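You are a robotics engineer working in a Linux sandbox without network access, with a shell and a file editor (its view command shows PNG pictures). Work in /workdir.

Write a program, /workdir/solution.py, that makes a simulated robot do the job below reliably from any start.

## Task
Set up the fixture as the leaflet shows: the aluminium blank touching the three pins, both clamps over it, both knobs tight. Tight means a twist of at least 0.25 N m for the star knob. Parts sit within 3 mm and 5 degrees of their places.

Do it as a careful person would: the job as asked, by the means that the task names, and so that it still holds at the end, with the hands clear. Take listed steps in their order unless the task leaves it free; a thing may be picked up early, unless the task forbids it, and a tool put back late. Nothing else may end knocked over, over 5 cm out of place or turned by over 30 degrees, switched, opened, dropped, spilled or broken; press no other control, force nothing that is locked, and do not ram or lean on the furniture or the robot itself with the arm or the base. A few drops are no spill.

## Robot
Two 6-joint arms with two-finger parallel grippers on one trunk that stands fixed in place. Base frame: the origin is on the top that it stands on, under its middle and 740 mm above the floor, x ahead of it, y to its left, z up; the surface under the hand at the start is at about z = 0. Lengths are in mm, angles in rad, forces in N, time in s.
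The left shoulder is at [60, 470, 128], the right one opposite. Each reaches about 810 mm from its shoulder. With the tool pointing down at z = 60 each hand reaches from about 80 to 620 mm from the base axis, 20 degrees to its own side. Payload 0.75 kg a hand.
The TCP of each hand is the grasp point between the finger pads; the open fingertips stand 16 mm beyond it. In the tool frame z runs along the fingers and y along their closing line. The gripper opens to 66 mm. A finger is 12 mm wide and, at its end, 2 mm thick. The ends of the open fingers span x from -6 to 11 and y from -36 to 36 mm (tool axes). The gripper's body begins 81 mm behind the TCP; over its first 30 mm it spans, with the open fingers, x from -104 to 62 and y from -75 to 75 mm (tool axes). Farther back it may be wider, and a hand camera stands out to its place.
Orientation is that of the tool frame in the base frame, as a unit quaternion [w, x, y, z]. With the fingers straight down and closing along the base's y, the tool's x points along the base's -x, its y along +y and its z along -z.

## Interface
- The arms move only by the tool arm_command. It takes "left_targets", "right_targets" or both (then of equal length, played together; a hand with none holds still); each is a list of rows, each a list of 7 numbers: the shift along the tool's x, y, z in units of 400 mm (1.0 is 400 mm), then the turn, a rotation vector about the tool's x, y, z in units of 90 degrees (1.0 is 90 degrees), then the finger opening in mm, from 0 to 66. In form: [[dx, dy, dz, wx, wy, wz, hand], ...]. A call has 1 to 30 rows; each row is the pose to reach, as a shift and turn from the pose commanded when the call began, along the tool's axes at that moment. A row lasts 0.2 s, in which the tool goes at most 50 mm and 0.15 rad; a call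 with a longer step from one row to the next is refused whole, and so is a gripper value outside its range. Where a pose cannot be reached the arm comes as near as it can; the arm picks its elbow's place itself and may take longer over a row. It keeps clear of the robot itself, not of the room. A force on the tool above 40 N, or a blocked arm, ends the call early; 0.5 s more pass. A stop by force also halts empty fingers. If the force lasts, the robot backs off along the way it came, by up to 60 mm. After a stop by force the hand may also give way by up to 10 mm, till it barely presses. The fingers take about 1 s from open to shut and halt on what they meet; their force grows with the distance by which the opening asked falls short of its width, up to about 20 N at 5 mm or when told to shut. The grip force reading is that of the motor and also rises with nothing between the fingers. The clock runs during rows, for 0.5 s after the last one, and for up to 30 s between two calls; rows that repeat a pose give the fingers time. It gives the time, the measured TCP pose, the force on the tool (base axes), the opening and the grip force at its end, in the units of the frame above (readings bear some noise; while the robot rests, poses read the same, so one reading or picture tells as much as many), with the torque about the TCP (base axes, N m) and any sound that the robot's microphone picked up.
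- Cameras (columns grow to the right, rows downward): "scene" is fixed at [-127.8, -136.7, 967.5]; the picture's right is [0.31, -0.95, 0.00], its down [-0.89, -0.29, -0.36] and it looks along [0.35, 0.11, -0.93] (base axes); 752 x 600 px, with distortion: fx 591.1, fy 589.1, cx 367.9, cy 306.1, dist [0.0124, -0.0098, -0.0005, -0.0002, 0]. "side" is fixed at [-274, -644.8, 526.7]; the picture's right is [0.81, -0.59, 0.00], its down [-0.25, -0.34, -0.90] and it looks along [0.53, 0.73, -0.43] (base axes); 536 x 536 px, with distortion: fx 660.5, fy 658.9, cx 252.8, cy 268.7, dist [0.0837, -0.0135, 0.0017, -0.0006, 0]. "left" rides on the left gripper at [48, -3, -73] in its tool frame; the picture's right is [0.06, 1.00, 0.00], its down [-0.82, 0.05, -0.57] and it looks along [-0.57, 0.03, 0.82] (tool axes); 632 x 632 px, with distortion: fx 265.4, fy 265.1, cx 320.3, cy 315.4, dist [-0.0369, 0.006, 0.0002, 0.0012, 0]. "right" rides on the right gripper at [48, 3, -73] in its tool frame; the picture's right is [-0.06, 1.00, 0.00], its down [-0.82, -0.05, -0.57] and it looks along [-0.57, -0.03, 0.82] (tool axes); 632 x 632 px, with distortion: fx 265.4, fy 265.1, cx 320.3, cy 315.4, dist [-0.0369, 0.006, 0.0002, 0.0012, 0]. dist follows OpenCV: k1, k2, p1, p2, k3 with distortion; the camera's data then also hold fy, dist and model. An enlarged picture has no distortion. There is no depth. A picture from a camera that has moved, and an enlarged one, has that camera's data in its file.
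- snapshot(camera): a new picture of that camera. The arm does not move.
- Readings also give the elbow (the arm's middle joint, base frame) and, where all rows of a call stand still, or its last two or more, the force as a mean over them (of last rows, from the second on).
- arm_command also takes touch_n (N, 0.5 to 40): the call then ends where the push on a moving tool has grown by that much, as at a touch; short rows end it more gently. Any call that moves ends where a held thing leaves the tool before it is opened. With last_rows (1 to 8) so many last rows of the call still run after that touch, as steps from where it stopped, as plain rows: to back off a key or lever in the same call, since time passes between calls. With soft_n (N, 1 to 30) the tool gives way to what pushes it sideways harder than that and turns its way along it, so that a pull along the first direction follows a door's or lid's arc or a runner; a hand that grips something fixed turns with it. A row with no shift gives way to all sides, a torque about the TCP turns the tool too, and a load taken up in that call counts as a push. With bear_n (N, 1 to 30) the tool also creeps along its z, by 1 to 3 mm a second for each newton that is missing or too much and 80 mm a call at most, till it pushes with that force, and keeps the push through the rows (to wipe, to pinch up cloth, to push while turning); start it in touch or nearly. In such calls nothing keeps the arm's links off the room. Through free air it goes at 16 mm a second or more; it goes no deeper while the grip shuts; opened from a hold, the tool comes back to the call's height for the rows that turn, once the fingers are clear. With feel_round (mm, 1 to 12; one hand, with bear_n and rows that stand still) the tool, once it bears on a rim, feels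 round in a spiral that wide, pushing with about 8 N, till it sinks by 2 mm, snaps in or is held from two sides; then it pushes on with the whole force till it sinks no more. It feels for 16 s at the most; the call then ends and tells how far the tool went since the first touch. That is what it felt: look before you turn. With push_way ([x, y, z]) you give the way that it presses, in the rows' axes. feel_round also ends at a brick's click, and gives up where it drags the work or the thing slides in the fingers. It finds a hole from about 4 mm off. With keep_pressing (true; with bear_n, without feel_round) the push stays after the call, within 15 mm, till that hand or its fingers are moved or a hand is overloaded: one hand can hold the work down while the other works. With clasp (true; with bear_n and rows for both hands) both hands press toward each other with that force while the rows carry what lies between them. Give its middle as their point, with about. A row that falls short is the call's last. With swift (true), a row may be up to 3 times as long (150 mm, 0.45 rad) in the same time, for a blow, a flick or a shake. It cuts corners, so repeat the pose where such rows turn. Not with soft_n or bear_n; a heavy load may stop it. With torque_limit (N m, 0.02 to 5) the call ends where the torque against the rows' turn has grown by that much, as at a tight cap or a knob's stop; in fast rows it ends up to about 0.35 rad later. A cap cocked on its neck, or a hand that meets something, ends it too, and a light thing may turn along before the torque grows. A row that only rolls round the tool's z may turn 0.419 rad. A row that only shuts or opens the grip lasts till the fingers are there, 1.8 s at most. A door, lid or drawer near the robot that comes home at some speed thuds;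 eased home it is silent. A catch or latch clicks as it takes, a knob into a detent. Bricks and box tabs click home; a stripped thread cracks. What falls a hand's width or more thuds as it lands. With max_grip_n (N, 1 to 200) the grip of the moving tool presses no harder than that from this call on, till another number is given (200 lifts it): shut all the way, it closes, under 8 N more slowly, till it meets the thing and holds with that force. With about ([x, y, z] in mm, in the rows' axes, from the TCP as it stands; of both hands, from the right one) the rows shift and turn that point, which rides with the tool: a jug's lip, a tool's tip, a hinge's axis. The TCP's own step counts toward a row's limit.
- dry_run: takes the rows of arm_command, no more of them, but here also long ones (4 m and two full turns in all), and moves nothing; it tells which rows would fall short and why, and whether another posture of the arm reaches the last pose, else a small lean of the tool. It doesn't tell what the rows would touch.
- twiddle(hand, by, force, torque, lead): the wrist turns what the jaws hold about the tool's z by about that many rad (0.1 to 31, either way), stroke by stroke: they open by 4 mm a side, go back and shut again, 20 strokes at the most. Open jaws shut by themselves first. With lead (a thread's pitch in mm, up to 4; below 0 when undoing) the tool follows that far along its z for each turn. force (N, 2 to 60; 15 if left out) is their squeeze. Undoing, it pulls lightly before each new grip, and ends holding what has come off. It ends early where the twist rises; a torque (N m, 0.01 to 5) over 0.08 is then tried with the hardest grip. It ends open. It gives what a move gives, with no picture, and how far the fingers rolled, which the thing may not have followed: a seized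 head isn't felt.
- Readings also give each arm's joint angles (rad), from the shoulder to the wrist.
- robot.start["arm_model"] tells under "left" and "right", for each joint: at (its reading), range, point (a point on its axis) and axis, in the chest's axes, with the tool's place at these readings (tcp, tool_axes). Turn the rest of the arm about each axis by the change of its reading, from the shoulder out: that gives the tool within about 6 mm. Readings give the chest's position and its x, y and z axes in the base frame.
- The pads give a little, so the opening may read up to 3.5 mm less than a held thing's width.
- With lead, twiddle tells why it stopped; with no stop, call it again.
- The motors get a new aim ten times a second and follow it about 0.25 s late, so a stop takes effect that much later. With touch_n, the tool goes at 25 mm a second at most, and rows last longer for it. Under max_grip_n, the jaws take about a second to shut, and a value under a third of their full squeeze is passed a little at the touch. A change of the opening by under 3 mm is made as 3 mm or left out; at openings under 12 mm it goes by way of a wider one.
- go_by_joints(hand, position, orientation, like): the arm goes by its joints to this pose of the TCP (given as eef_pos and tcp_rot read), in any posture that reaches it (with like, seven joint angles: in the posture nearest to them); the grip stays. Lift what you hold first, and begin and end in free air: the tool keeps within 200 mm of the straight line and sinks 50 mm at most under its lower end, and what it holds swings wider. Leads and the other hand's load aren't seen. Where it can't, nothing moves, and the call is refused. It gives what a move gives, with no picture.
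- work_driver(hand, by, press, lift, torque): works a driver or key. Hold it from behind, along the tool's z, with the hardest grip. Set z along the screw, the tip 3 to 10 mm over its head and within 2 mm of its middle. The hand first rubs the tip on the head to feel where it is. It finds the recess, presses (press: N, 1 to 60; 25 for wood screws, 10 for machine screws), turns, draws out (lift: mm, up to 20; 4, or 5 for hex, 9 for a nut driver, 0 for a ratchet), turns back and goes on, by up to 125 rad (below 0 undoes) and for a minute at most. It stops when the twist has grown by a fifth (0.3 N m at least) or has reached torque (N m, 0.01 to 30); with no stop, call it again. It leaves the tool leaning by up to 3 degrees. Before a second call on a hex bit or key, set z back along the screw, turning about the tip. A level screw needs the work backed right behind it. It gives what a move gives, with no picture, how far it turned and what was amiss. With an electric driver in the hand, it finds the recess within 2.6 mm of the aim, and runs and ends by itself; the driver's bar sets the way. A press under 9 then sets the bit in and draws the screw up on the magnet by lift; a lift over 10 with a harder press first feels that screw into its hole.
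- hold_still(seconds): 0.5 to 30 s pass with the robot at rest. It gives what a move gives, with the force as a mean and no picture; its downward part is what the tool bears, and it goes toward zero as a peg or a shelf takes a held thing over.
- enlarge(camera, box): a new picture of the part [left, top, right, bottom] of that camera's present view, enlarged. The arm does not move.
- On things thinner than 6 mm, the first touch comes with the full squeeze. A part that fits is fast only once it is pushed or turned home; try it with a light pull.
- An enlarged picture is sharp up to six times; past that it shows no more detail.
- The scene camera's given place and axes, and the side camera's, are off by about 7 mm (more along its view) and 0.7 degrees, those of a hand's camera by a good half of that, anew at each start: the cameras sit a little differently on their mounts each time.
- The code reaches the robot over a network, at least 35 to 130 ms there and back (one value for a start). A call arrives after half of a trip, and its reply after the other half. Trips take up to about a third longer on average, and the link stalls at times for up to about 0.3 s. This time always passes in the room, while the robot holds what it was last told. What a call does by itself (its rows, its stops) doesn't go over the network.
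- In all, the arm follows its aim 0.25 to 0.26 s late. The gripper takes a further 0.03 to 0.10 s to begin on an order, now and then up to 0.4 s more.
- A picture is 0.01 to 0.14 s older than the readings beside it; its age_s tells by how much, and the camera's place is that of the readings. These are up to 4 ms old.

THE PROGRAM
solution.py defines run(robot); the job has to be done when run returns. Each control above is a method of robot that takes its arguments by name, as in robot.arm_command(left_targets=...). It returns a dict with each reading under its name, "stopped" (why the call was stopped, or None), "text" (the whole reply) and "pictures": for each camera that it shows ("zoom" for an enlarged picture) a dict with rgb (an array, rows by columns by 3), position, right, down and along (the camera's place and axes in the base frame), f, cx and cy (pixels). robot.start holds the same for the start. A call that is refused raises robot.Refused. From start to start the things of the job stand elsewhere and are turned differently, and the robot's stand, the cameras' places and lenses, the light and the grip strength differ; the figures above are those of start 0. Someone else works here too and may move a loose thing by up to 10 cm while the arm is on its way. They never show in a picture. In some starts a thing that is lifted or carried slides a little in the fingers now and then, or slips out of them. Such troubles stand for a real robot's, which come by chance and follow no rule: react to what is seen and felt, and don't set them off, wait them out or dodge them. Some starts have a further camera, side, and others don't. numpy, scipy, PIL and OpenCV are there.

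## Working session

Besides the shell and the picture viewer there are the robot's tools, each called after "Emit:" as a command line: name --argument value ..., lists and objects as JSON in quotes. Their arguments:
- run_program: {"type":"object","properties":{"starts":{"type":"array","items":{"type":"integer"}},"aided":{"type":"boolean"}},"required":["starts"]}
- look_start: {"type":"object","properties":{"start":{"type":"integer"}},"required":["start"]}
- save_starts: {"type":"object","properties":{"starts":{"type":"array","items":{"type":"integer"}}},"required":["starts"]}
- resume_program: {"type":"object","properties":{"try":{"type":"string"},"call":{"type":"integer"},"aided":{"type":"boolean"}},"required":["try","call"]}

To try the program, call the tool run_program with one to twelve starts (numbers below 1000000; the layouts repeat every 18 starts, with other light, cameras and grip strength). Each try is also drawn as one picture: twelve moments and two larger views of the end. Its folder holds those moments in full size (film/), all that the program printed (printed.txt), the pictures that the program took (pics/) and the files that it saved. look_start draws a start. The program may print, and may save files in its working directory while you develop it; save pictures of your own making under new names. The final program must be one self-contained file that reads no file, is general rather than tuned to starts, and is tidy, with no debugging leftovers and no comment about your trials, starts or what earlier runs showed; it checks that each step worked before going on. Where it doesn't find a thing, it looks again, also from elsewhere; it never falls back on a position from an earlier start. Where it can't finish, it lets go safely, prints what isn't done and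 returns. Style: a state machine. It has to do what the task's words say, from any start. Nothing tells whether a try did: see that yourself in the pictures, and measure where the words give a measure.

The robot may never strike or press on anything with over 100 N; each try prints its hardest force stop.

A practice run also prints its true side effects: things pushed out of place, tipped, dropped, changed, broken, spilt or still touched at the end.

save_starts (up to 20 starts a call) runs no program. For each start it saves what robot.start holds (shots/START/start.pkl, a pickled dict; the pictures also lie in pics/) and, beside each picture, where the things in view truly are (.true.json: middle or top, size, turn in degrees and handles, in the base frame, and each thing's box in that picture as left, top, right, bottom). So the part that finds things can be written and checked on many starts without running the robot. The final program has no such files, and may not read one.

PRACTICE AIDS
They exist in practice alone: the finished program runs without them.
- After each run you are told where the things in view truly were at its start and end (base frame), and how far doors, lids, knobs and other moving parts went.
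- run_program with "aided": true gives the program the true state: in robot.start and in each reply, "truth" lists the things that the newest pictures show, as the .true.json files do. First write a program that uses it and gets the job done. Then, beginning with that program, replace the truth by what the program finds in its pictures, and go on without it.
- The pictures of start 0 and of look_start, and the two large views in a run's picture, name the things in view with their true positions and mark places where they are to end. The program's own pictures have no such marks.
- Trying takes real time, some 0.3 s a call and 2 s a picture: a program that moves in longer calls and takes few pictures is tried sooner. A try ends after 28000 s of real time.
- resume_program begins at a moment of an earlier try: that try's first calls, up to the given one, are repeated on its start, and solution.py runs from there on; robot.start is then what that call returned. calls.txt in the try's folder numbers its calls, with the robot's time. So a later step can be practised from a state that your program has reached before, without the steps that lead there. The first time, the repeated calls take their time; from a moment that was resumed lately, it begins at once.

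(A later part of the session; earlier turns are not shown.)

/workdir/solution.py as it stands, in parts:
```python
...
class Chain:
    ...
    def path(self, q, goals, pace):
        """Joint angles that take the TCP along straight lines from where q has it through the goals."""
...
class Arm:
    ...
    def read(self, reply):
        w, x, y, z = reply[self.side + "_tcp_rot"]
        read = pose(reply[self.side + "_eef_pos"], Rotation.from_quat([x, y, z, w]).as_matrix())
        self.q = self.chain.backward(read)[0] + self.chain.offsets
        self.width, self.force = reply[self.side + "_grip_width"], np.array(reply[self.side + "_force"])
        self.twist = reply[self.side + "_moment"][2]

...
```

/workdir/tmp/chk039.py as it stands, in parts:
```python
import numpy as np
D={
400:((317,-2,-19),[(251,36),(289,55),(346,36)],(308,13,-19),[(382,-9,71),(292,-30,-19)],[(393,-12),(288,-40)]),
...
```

```bash
cd /workdir && python3 - <<'E'
import re
s=open('tmp/chk039.py').read()
new='''D={
410:((207,-54,79),[(178,-125),(165,-31),(154,-90)],(193,-65,79),[(204,12,169),(237,-75,79)],[(248,-77),(206,22)]),
411:((288,50,-90),[(333,95),(303,125),(333,35)],(299,63,90),[(254,64,-90),(303,-14,0)],[(243,65),(303,-25)]),
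412:((288,100,-90),[(333,145),(333,85),(303,175)],(299,113,90),[(302,37,0),(254,116,-90)],[(303,25),(243,115)]),
413:((288,-50,-90),[(303,25),(333,-65),(333,-5)],(299,-36,-90),[(302,-114,-1),(254,-34,-89)],[(243,-35),(303,-125)]),
414:((238,61,-34),[(276,90),(184,115),(226,124)],(233,78,146),[(207,42,-33),(300,38,56)],[(309,32),(200,32)]),
415:((238,50,-90),[(253,125),(283,95),(283,35)],(249,63,-90),[(204,66,-90),(253,-14,0)],[(253,-25),(193,65)]),
416:((370,-39,104),[(374,-116),(322,-36),(337,-94)],(362,-55,104),[(406,-46,104),(339,19,-166)],[(417,-43),(337,30)]),
417:((243,-62,-174),[(233,-108),(319,-69),(292,-102)],(257,-72,6),[(254,-27,-174),(181,-83,-84)],[(170,-85),(253,-16)]),
418:((317,-2,-19),[(251,36),(289,55),(346,36)],(308,13,161),[(382,-9,71),(293,-29,-19)],[(393,-12),(288,-40)]),
419:((223,-57,-43),[(178,5),(221,7),(265,-34)],(221,-40,-43),[(281,-89,47),(189,-71,-42)],[(181,-80),(288,-97)]),
}
'''
exec('import numpy as np\n'+new+s[s.index('for k,'):])
E
for d in runs/040_start*; do echo $d $(awk '{print $4}' $d/calls.txt | sort | uniq -c | tr '\n' ' ') "printed: $(cat $d/printed.txt)"; done
cat > tmp/sheet2.py <<'E'
import sys,glob,cv2,numpy as np,os
rows=[]
for s in sys.argv[2:]:
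    fs=[f for f in sorted(glob.glob('runs/%s/pics/*.png'%s)) if not os.path.basename(f).startswith('000_')][14:]
    T=[]
    for f in fs:
        im=cv2.imread(f)[60:420,110:530]
        im=(255*(cv2.resize(im,(120,103),interpolation=cv2.INTER_AREA)/255)**0.7).astype(np.uint8)
        cv2.putText(im,os.path.basename(f)[:5],(2,11),0,0.38,(0,255,255),1); T.append(im)
    n=16
    while len(T)%n: T.append(np.zeros_like(T[0]))
    bar=np.zeros((18,120*n,3),np.uint8); cv2.putText(bar,s,(2,14),0,0.5,(255,255,255),1)
    rows+=[bar]+[np.hstack(T[i:i+n]) for i in range(0,len(T),n)]
cv2.imwrite(sys.argv[1],np.vstack(rows))
E
python3 tmp/sheet2.py tmp/sa.png 040_start412 040_start414; python3 tmp/sheet2.py tmp/sb.png 040_start417 040_start418; python3 tmp/sheet2.py tmp/sc.png 040_start415 040_start416;  python3 tmp/sheet2.py tmp/sd.png 040_start419 040_start410; md5sum solution.py
```

```text
410 [(-75, 15), (-45, 45), (15, 46)] (-13, 12) 0.0 [((-15, -33), 0.0), ((64, 16), 90.0)] [(-15, -45), (74, 15)]
411 [(-75, 15), (-45, 45), (15, 45)] (-13, 11) 0.0 [((-14, -34), 0.0), ((64, 15), 90.0)] [(-15, -45), (75, 15)]
412 [(-75, 15), (-45, 45), (15, 45)] (-13, 11) 0.0 [((-16, -34), 0.0), ((63, 14), 90.0)] [(-15, -45), (75, 15)]
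413 [(-75, 15), (-45, 45), (15, 45)] (-14, 11) 0.0 [((-16, -34), 1.0), ((64, 14), 89.0)] [(-15, -45), (75, 15)]
414 [(-75, 15), (-45, 46), (15, 45)] (-14, 11) 0.0 [((-15, -33), 1.0), ((64, 16), 90.0)] [(-15, -45), (75, 16)]
415 [(-75, 15), (-45, 45), (15, 45)] (-13, 11) 0.0 [((-16, -34), 0.0), ((64, 15), 90.0)] [(-15, -45), (75, 15)]
416 [(-76, 15), (-45, 45), (15, 46)] (-14, 12) 0.0 [((-16, -33), 0.0), ((64, 16), 90.0)] [(-15, -45), (75, 15)]
417 [(-75, 15), (-45, 45), (15, 45)] (-13, 11) 0.0 [((-15, -34), 0.0), ((64, 14), 90.0)] [(-15, -45), (75, 15)]
418 [(-75, 14), (-45, 45), (15, 45)] (-13, 11) 0.0 [((-14, -33), 0.0), ((64, 15), 90.0)] [(-15, -45), (75, 15)]
419 [(-75, 15), (-45, 45), (15, 45)] (-13, 11) 0.0 [((-15, -33), 1.0), ((64, 16), 90.0)] [(-15, -45), (75, 15)]
runs/040_start410 460 arm_command 34 dry_run 86 snapshot printed: 
runs/040_start411 460 arm_command 33 dry_run 86 snapshot printed: 
runs/040_start412 519 arm_command 41 dry_run 93 snapshot printed: 
runs/040_start413 454 arm_command 33 dry_run 85 snapshot printed: 
runs/040_start414 506 arm_command 39 dry_run 102 snapshot printed: 
runs/040_start415 483 arm_command 38 dry_run 90 snapshot printed: 
runs/040_start416 481 arm_command 37 dry_run 89 snapshot printed: 
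runs/040_start417 542 arm_command 41 dry_run 94 snapshot printed: 
runs/040_start418 526 arm_command 37 dry_run 90 snapshot printed: 
runs/040_start419 473 arm_command 37 dry_run 91 snapshot printed: 
ccd2855e13e8b5bd3cc6c73c7d3418a6  solution.py
```

View /workdir/tmp/sa.png

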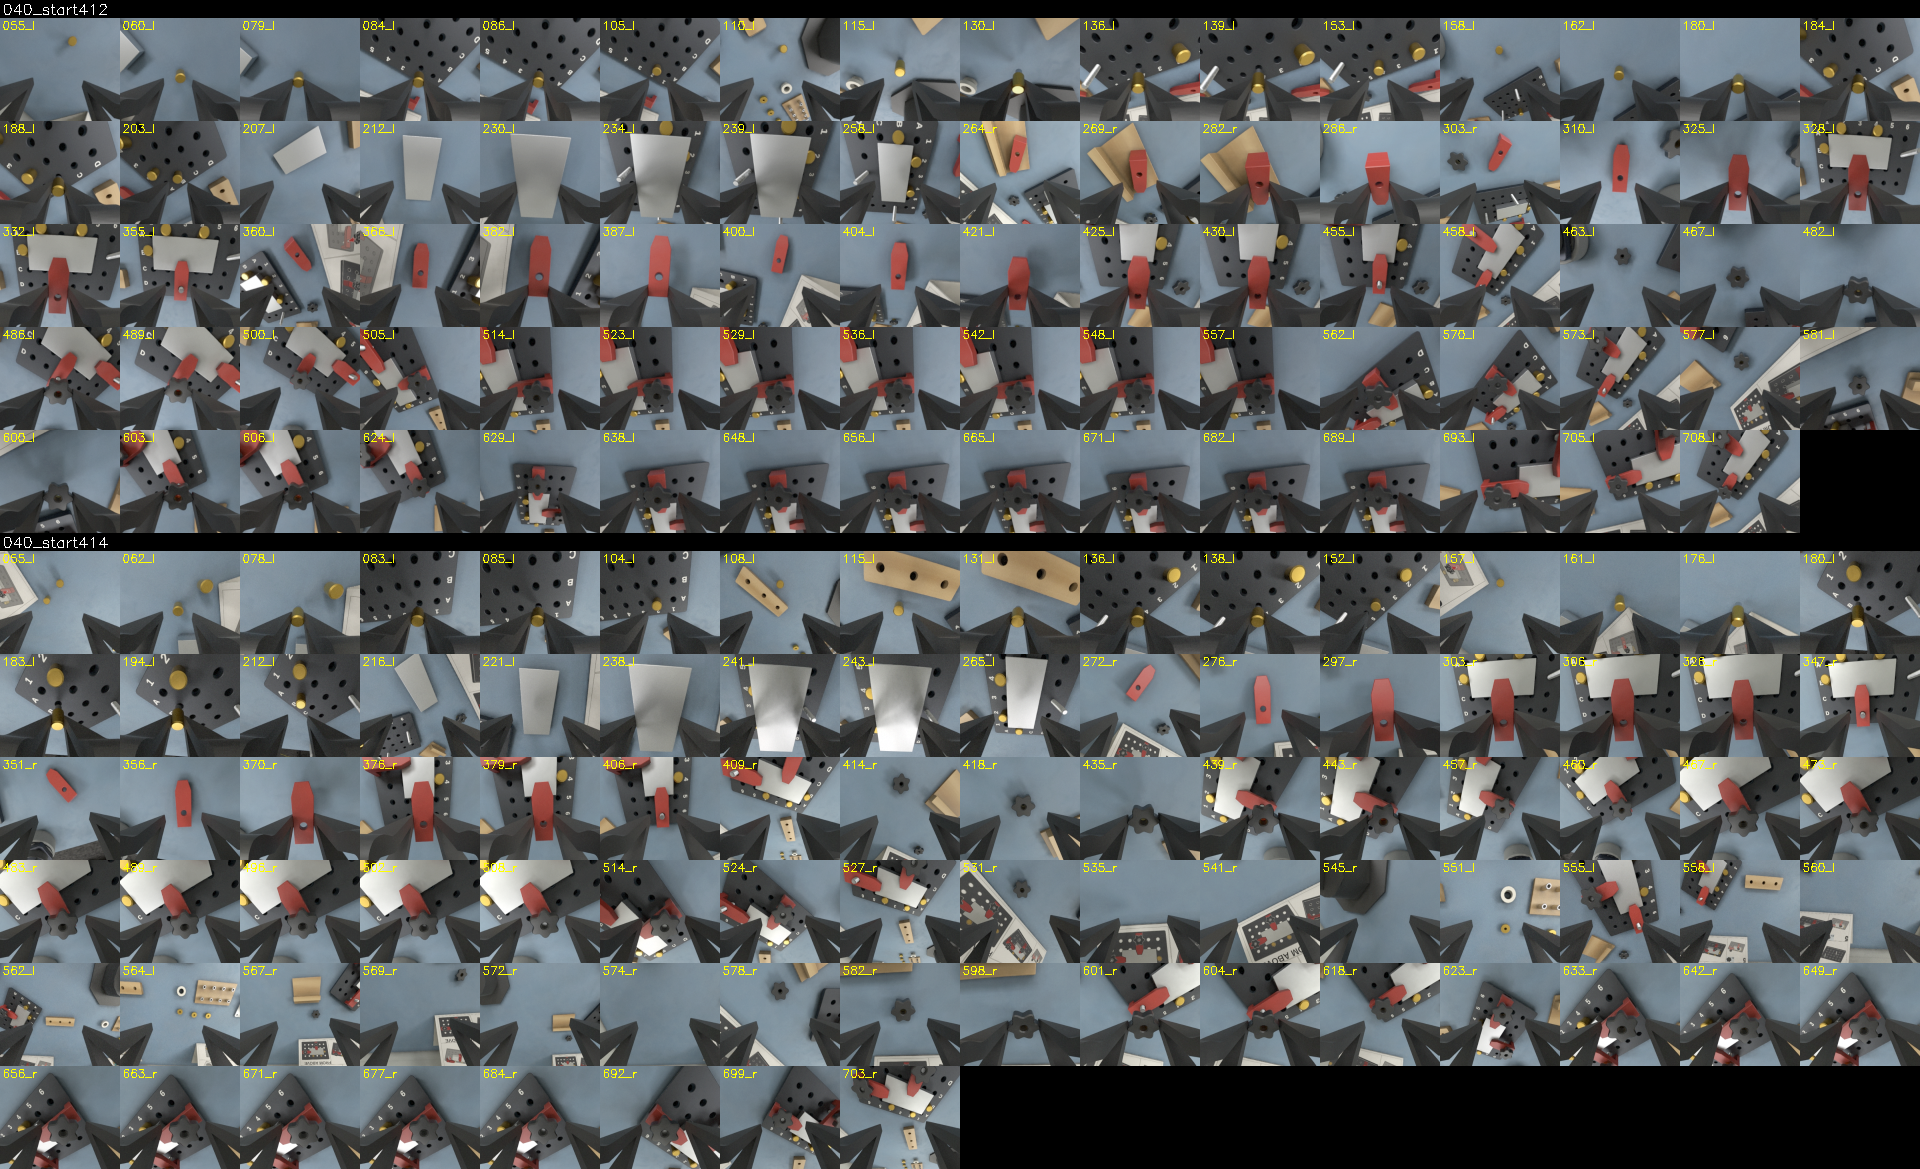

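View /workdir/tmp/sb.png

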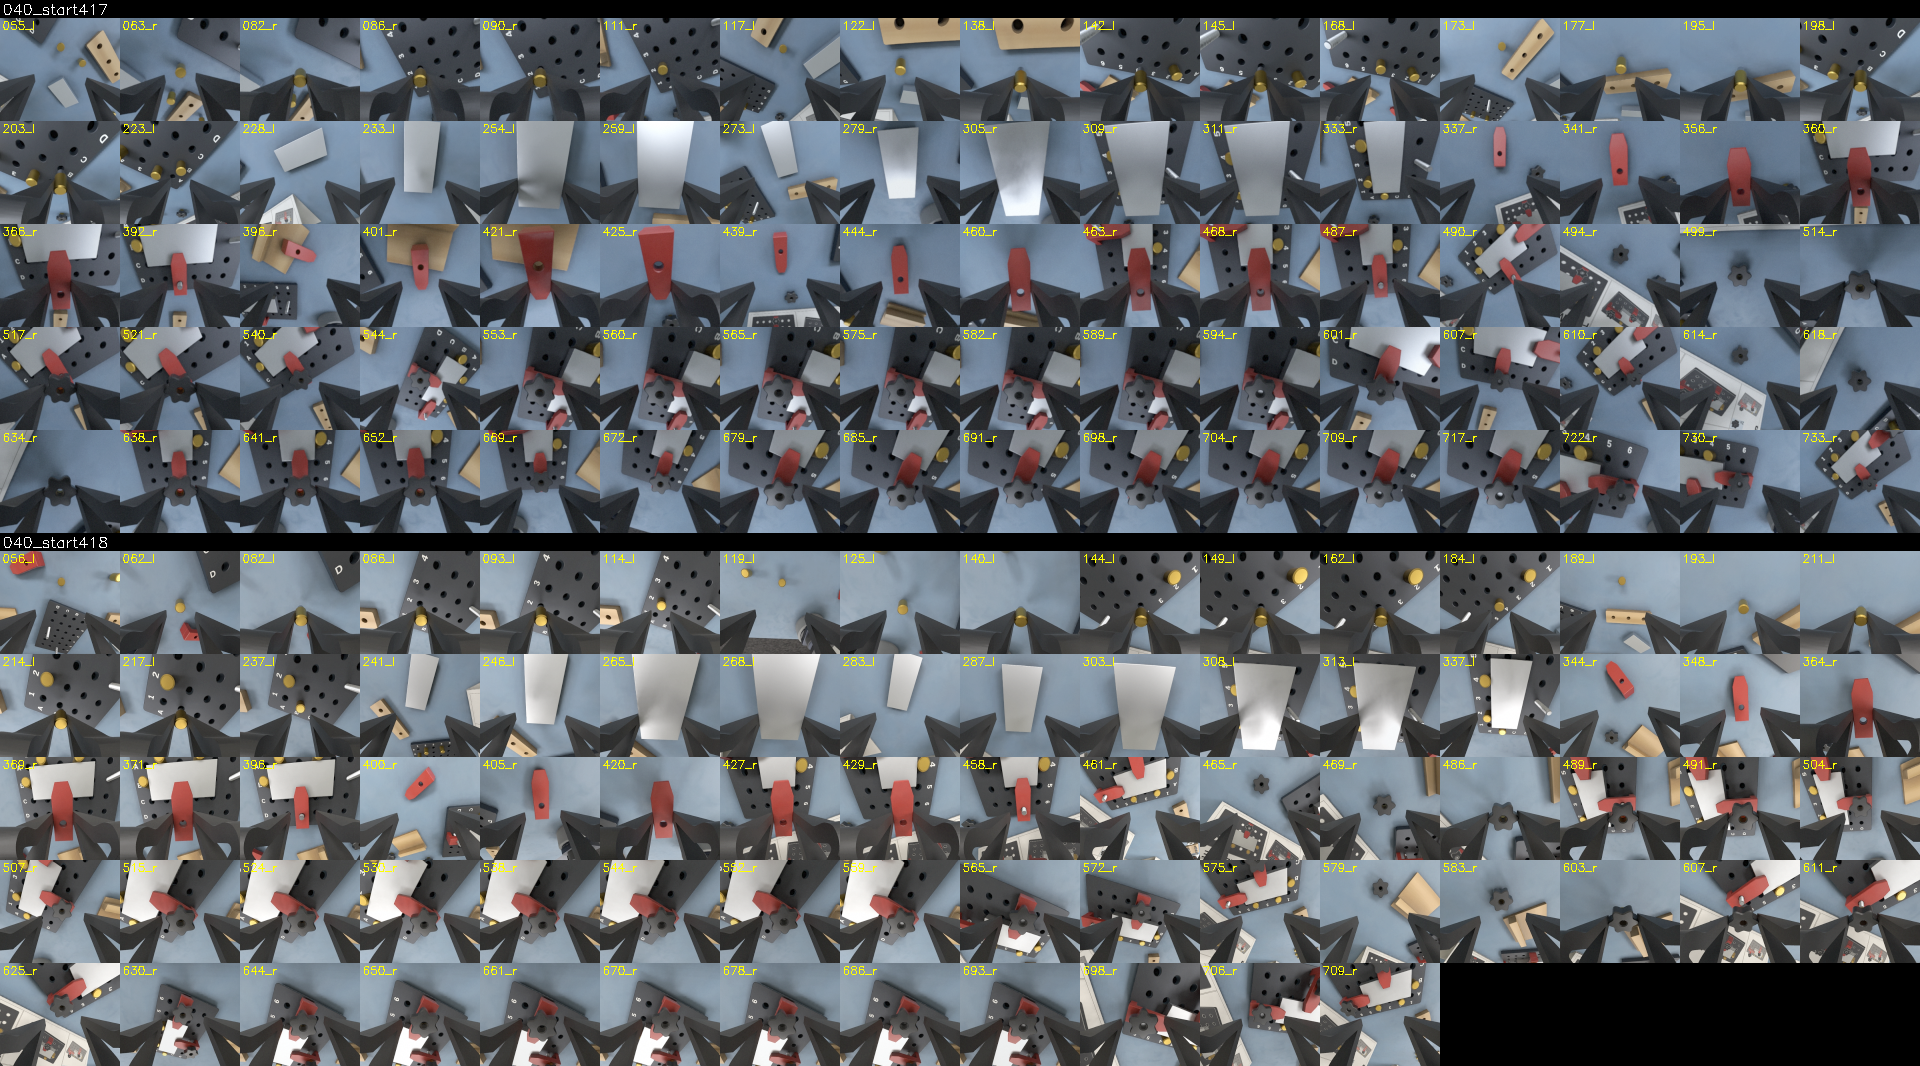

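View /workdir/tmp/sc.png

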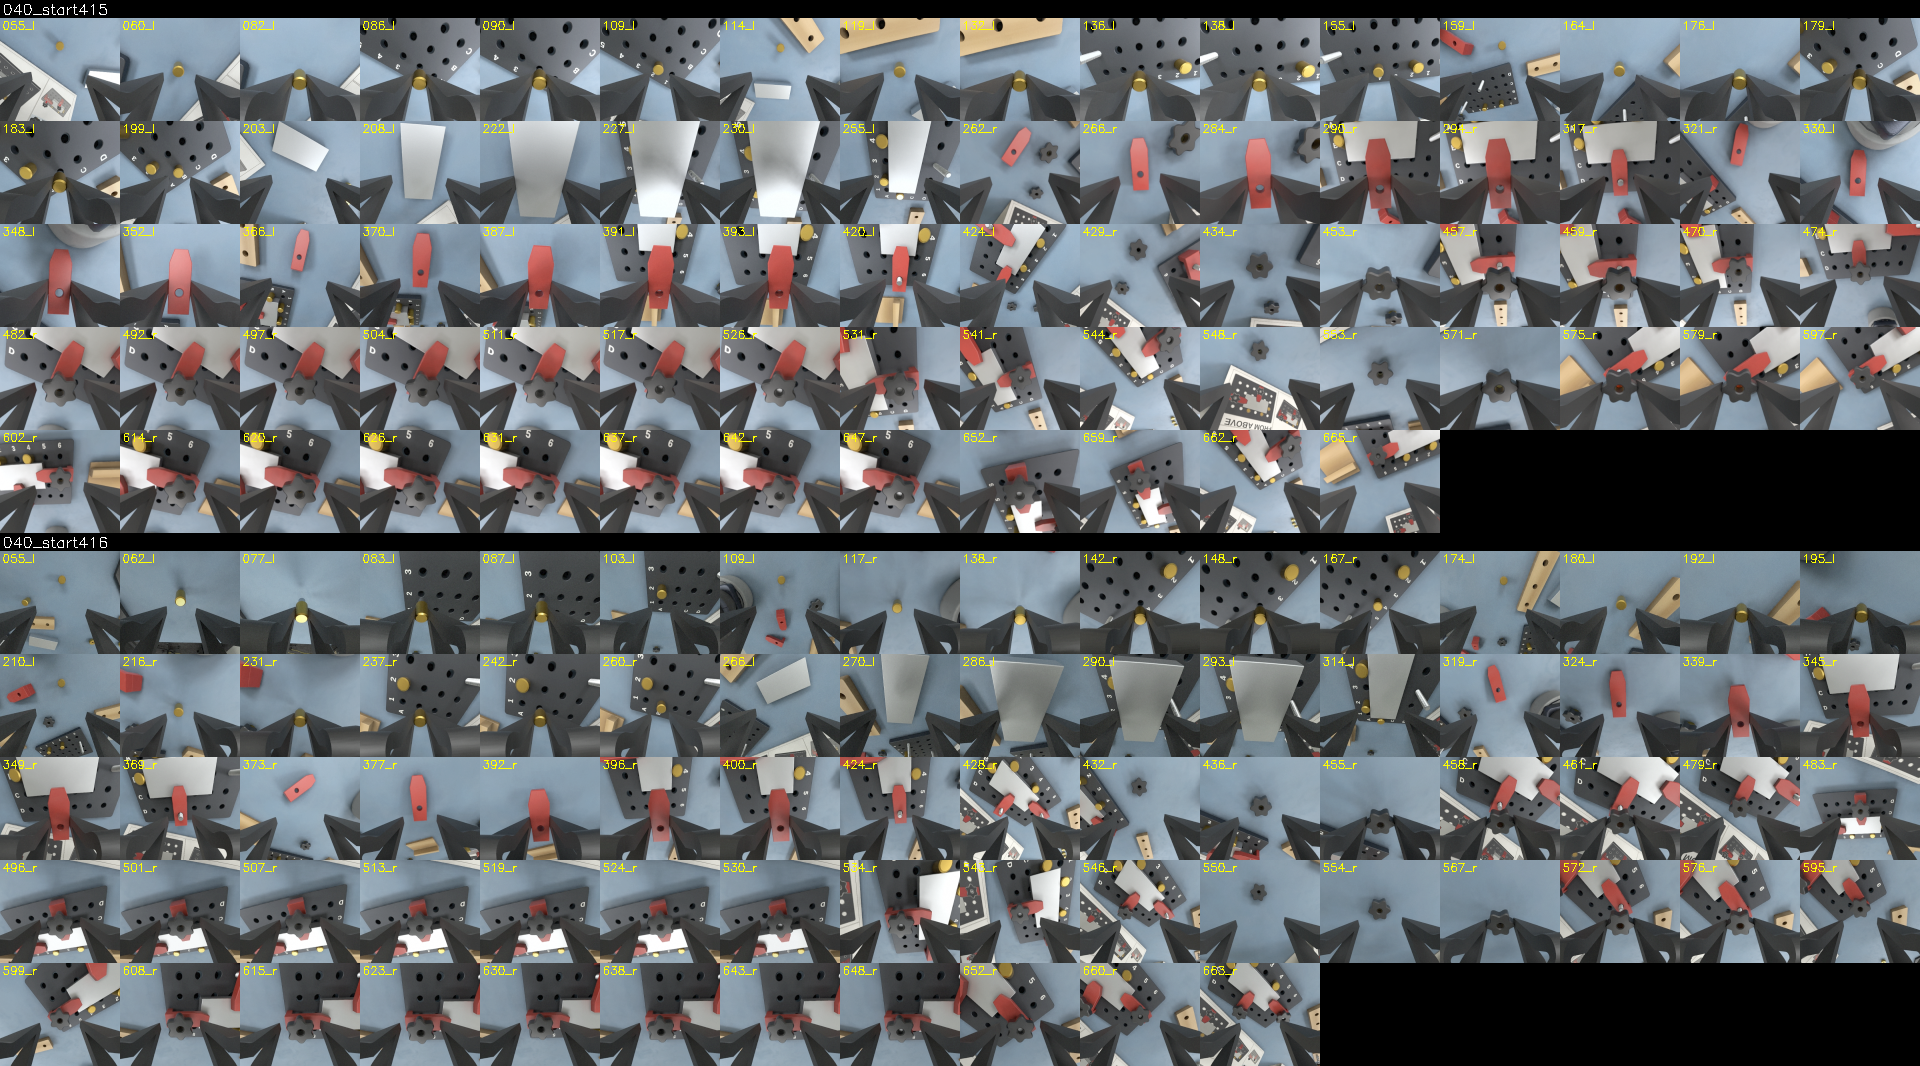

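View /workdir/tmp/sd.png

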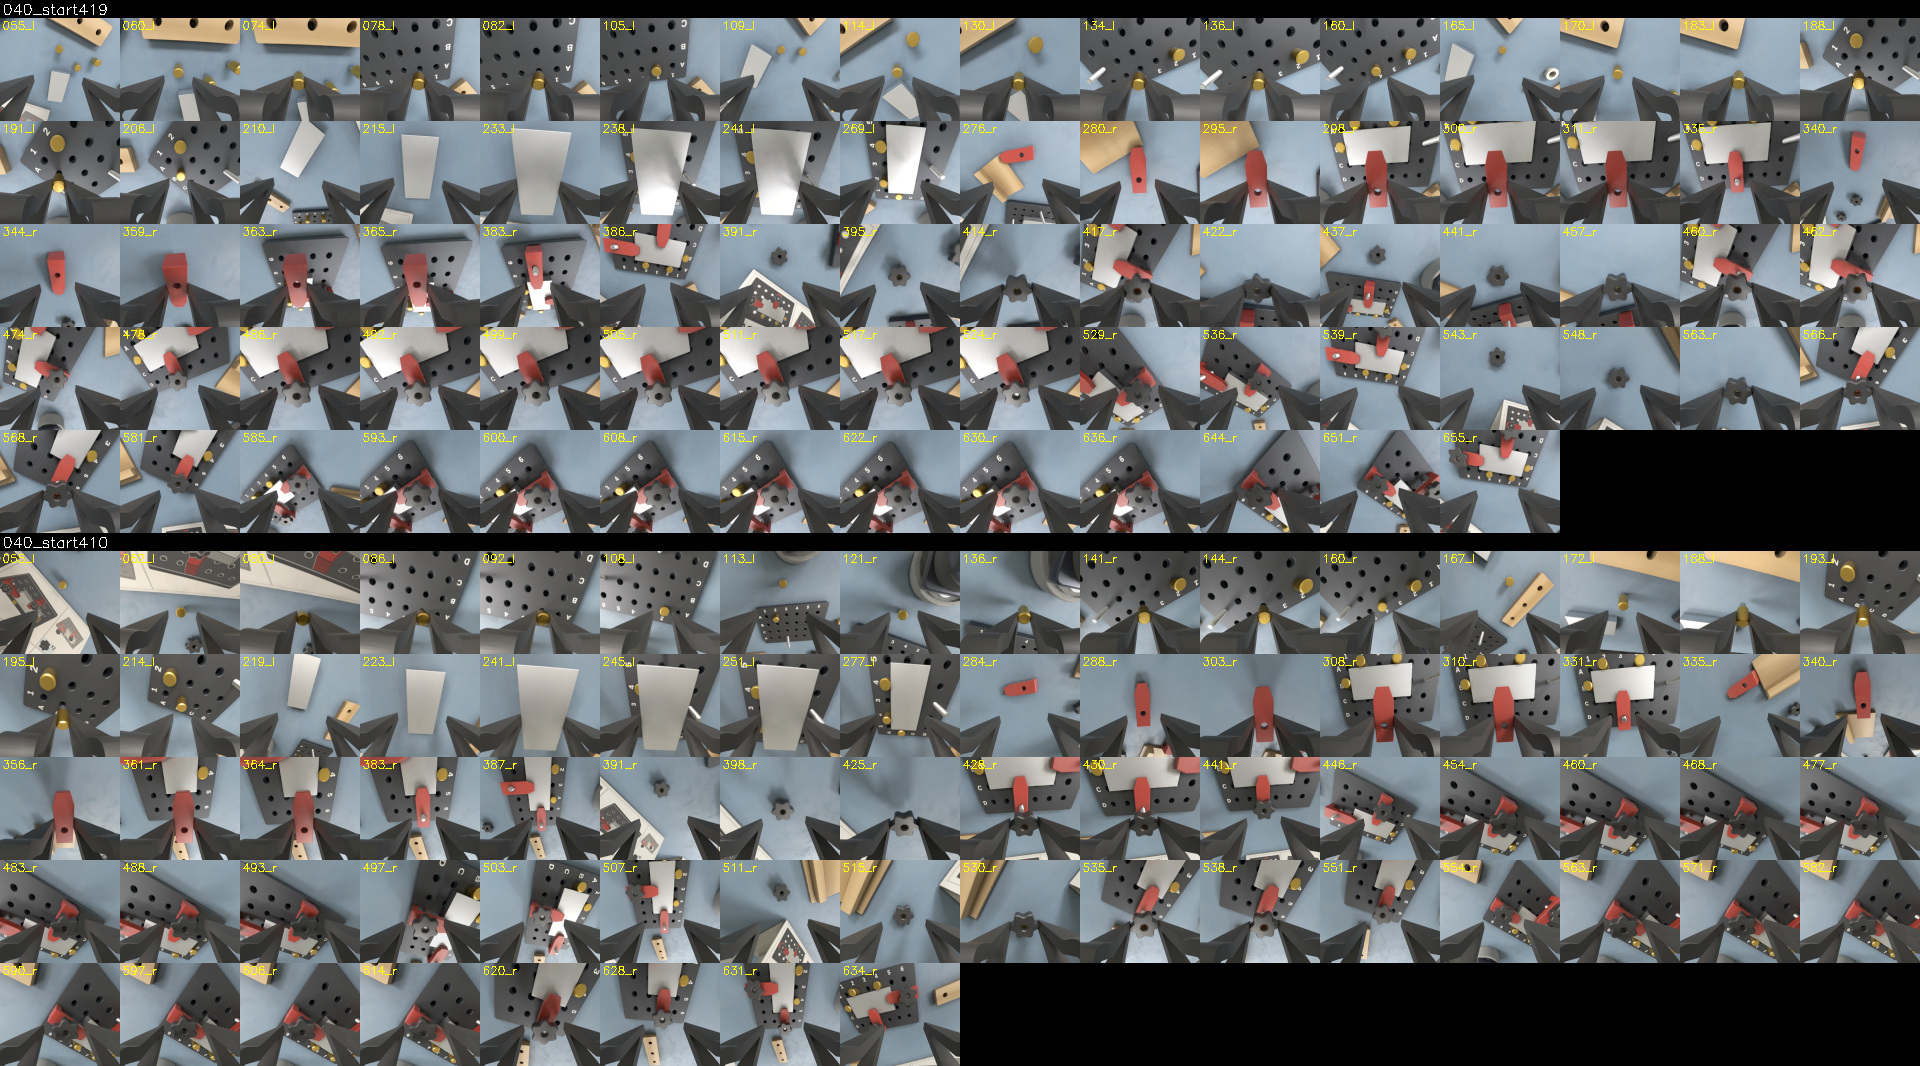

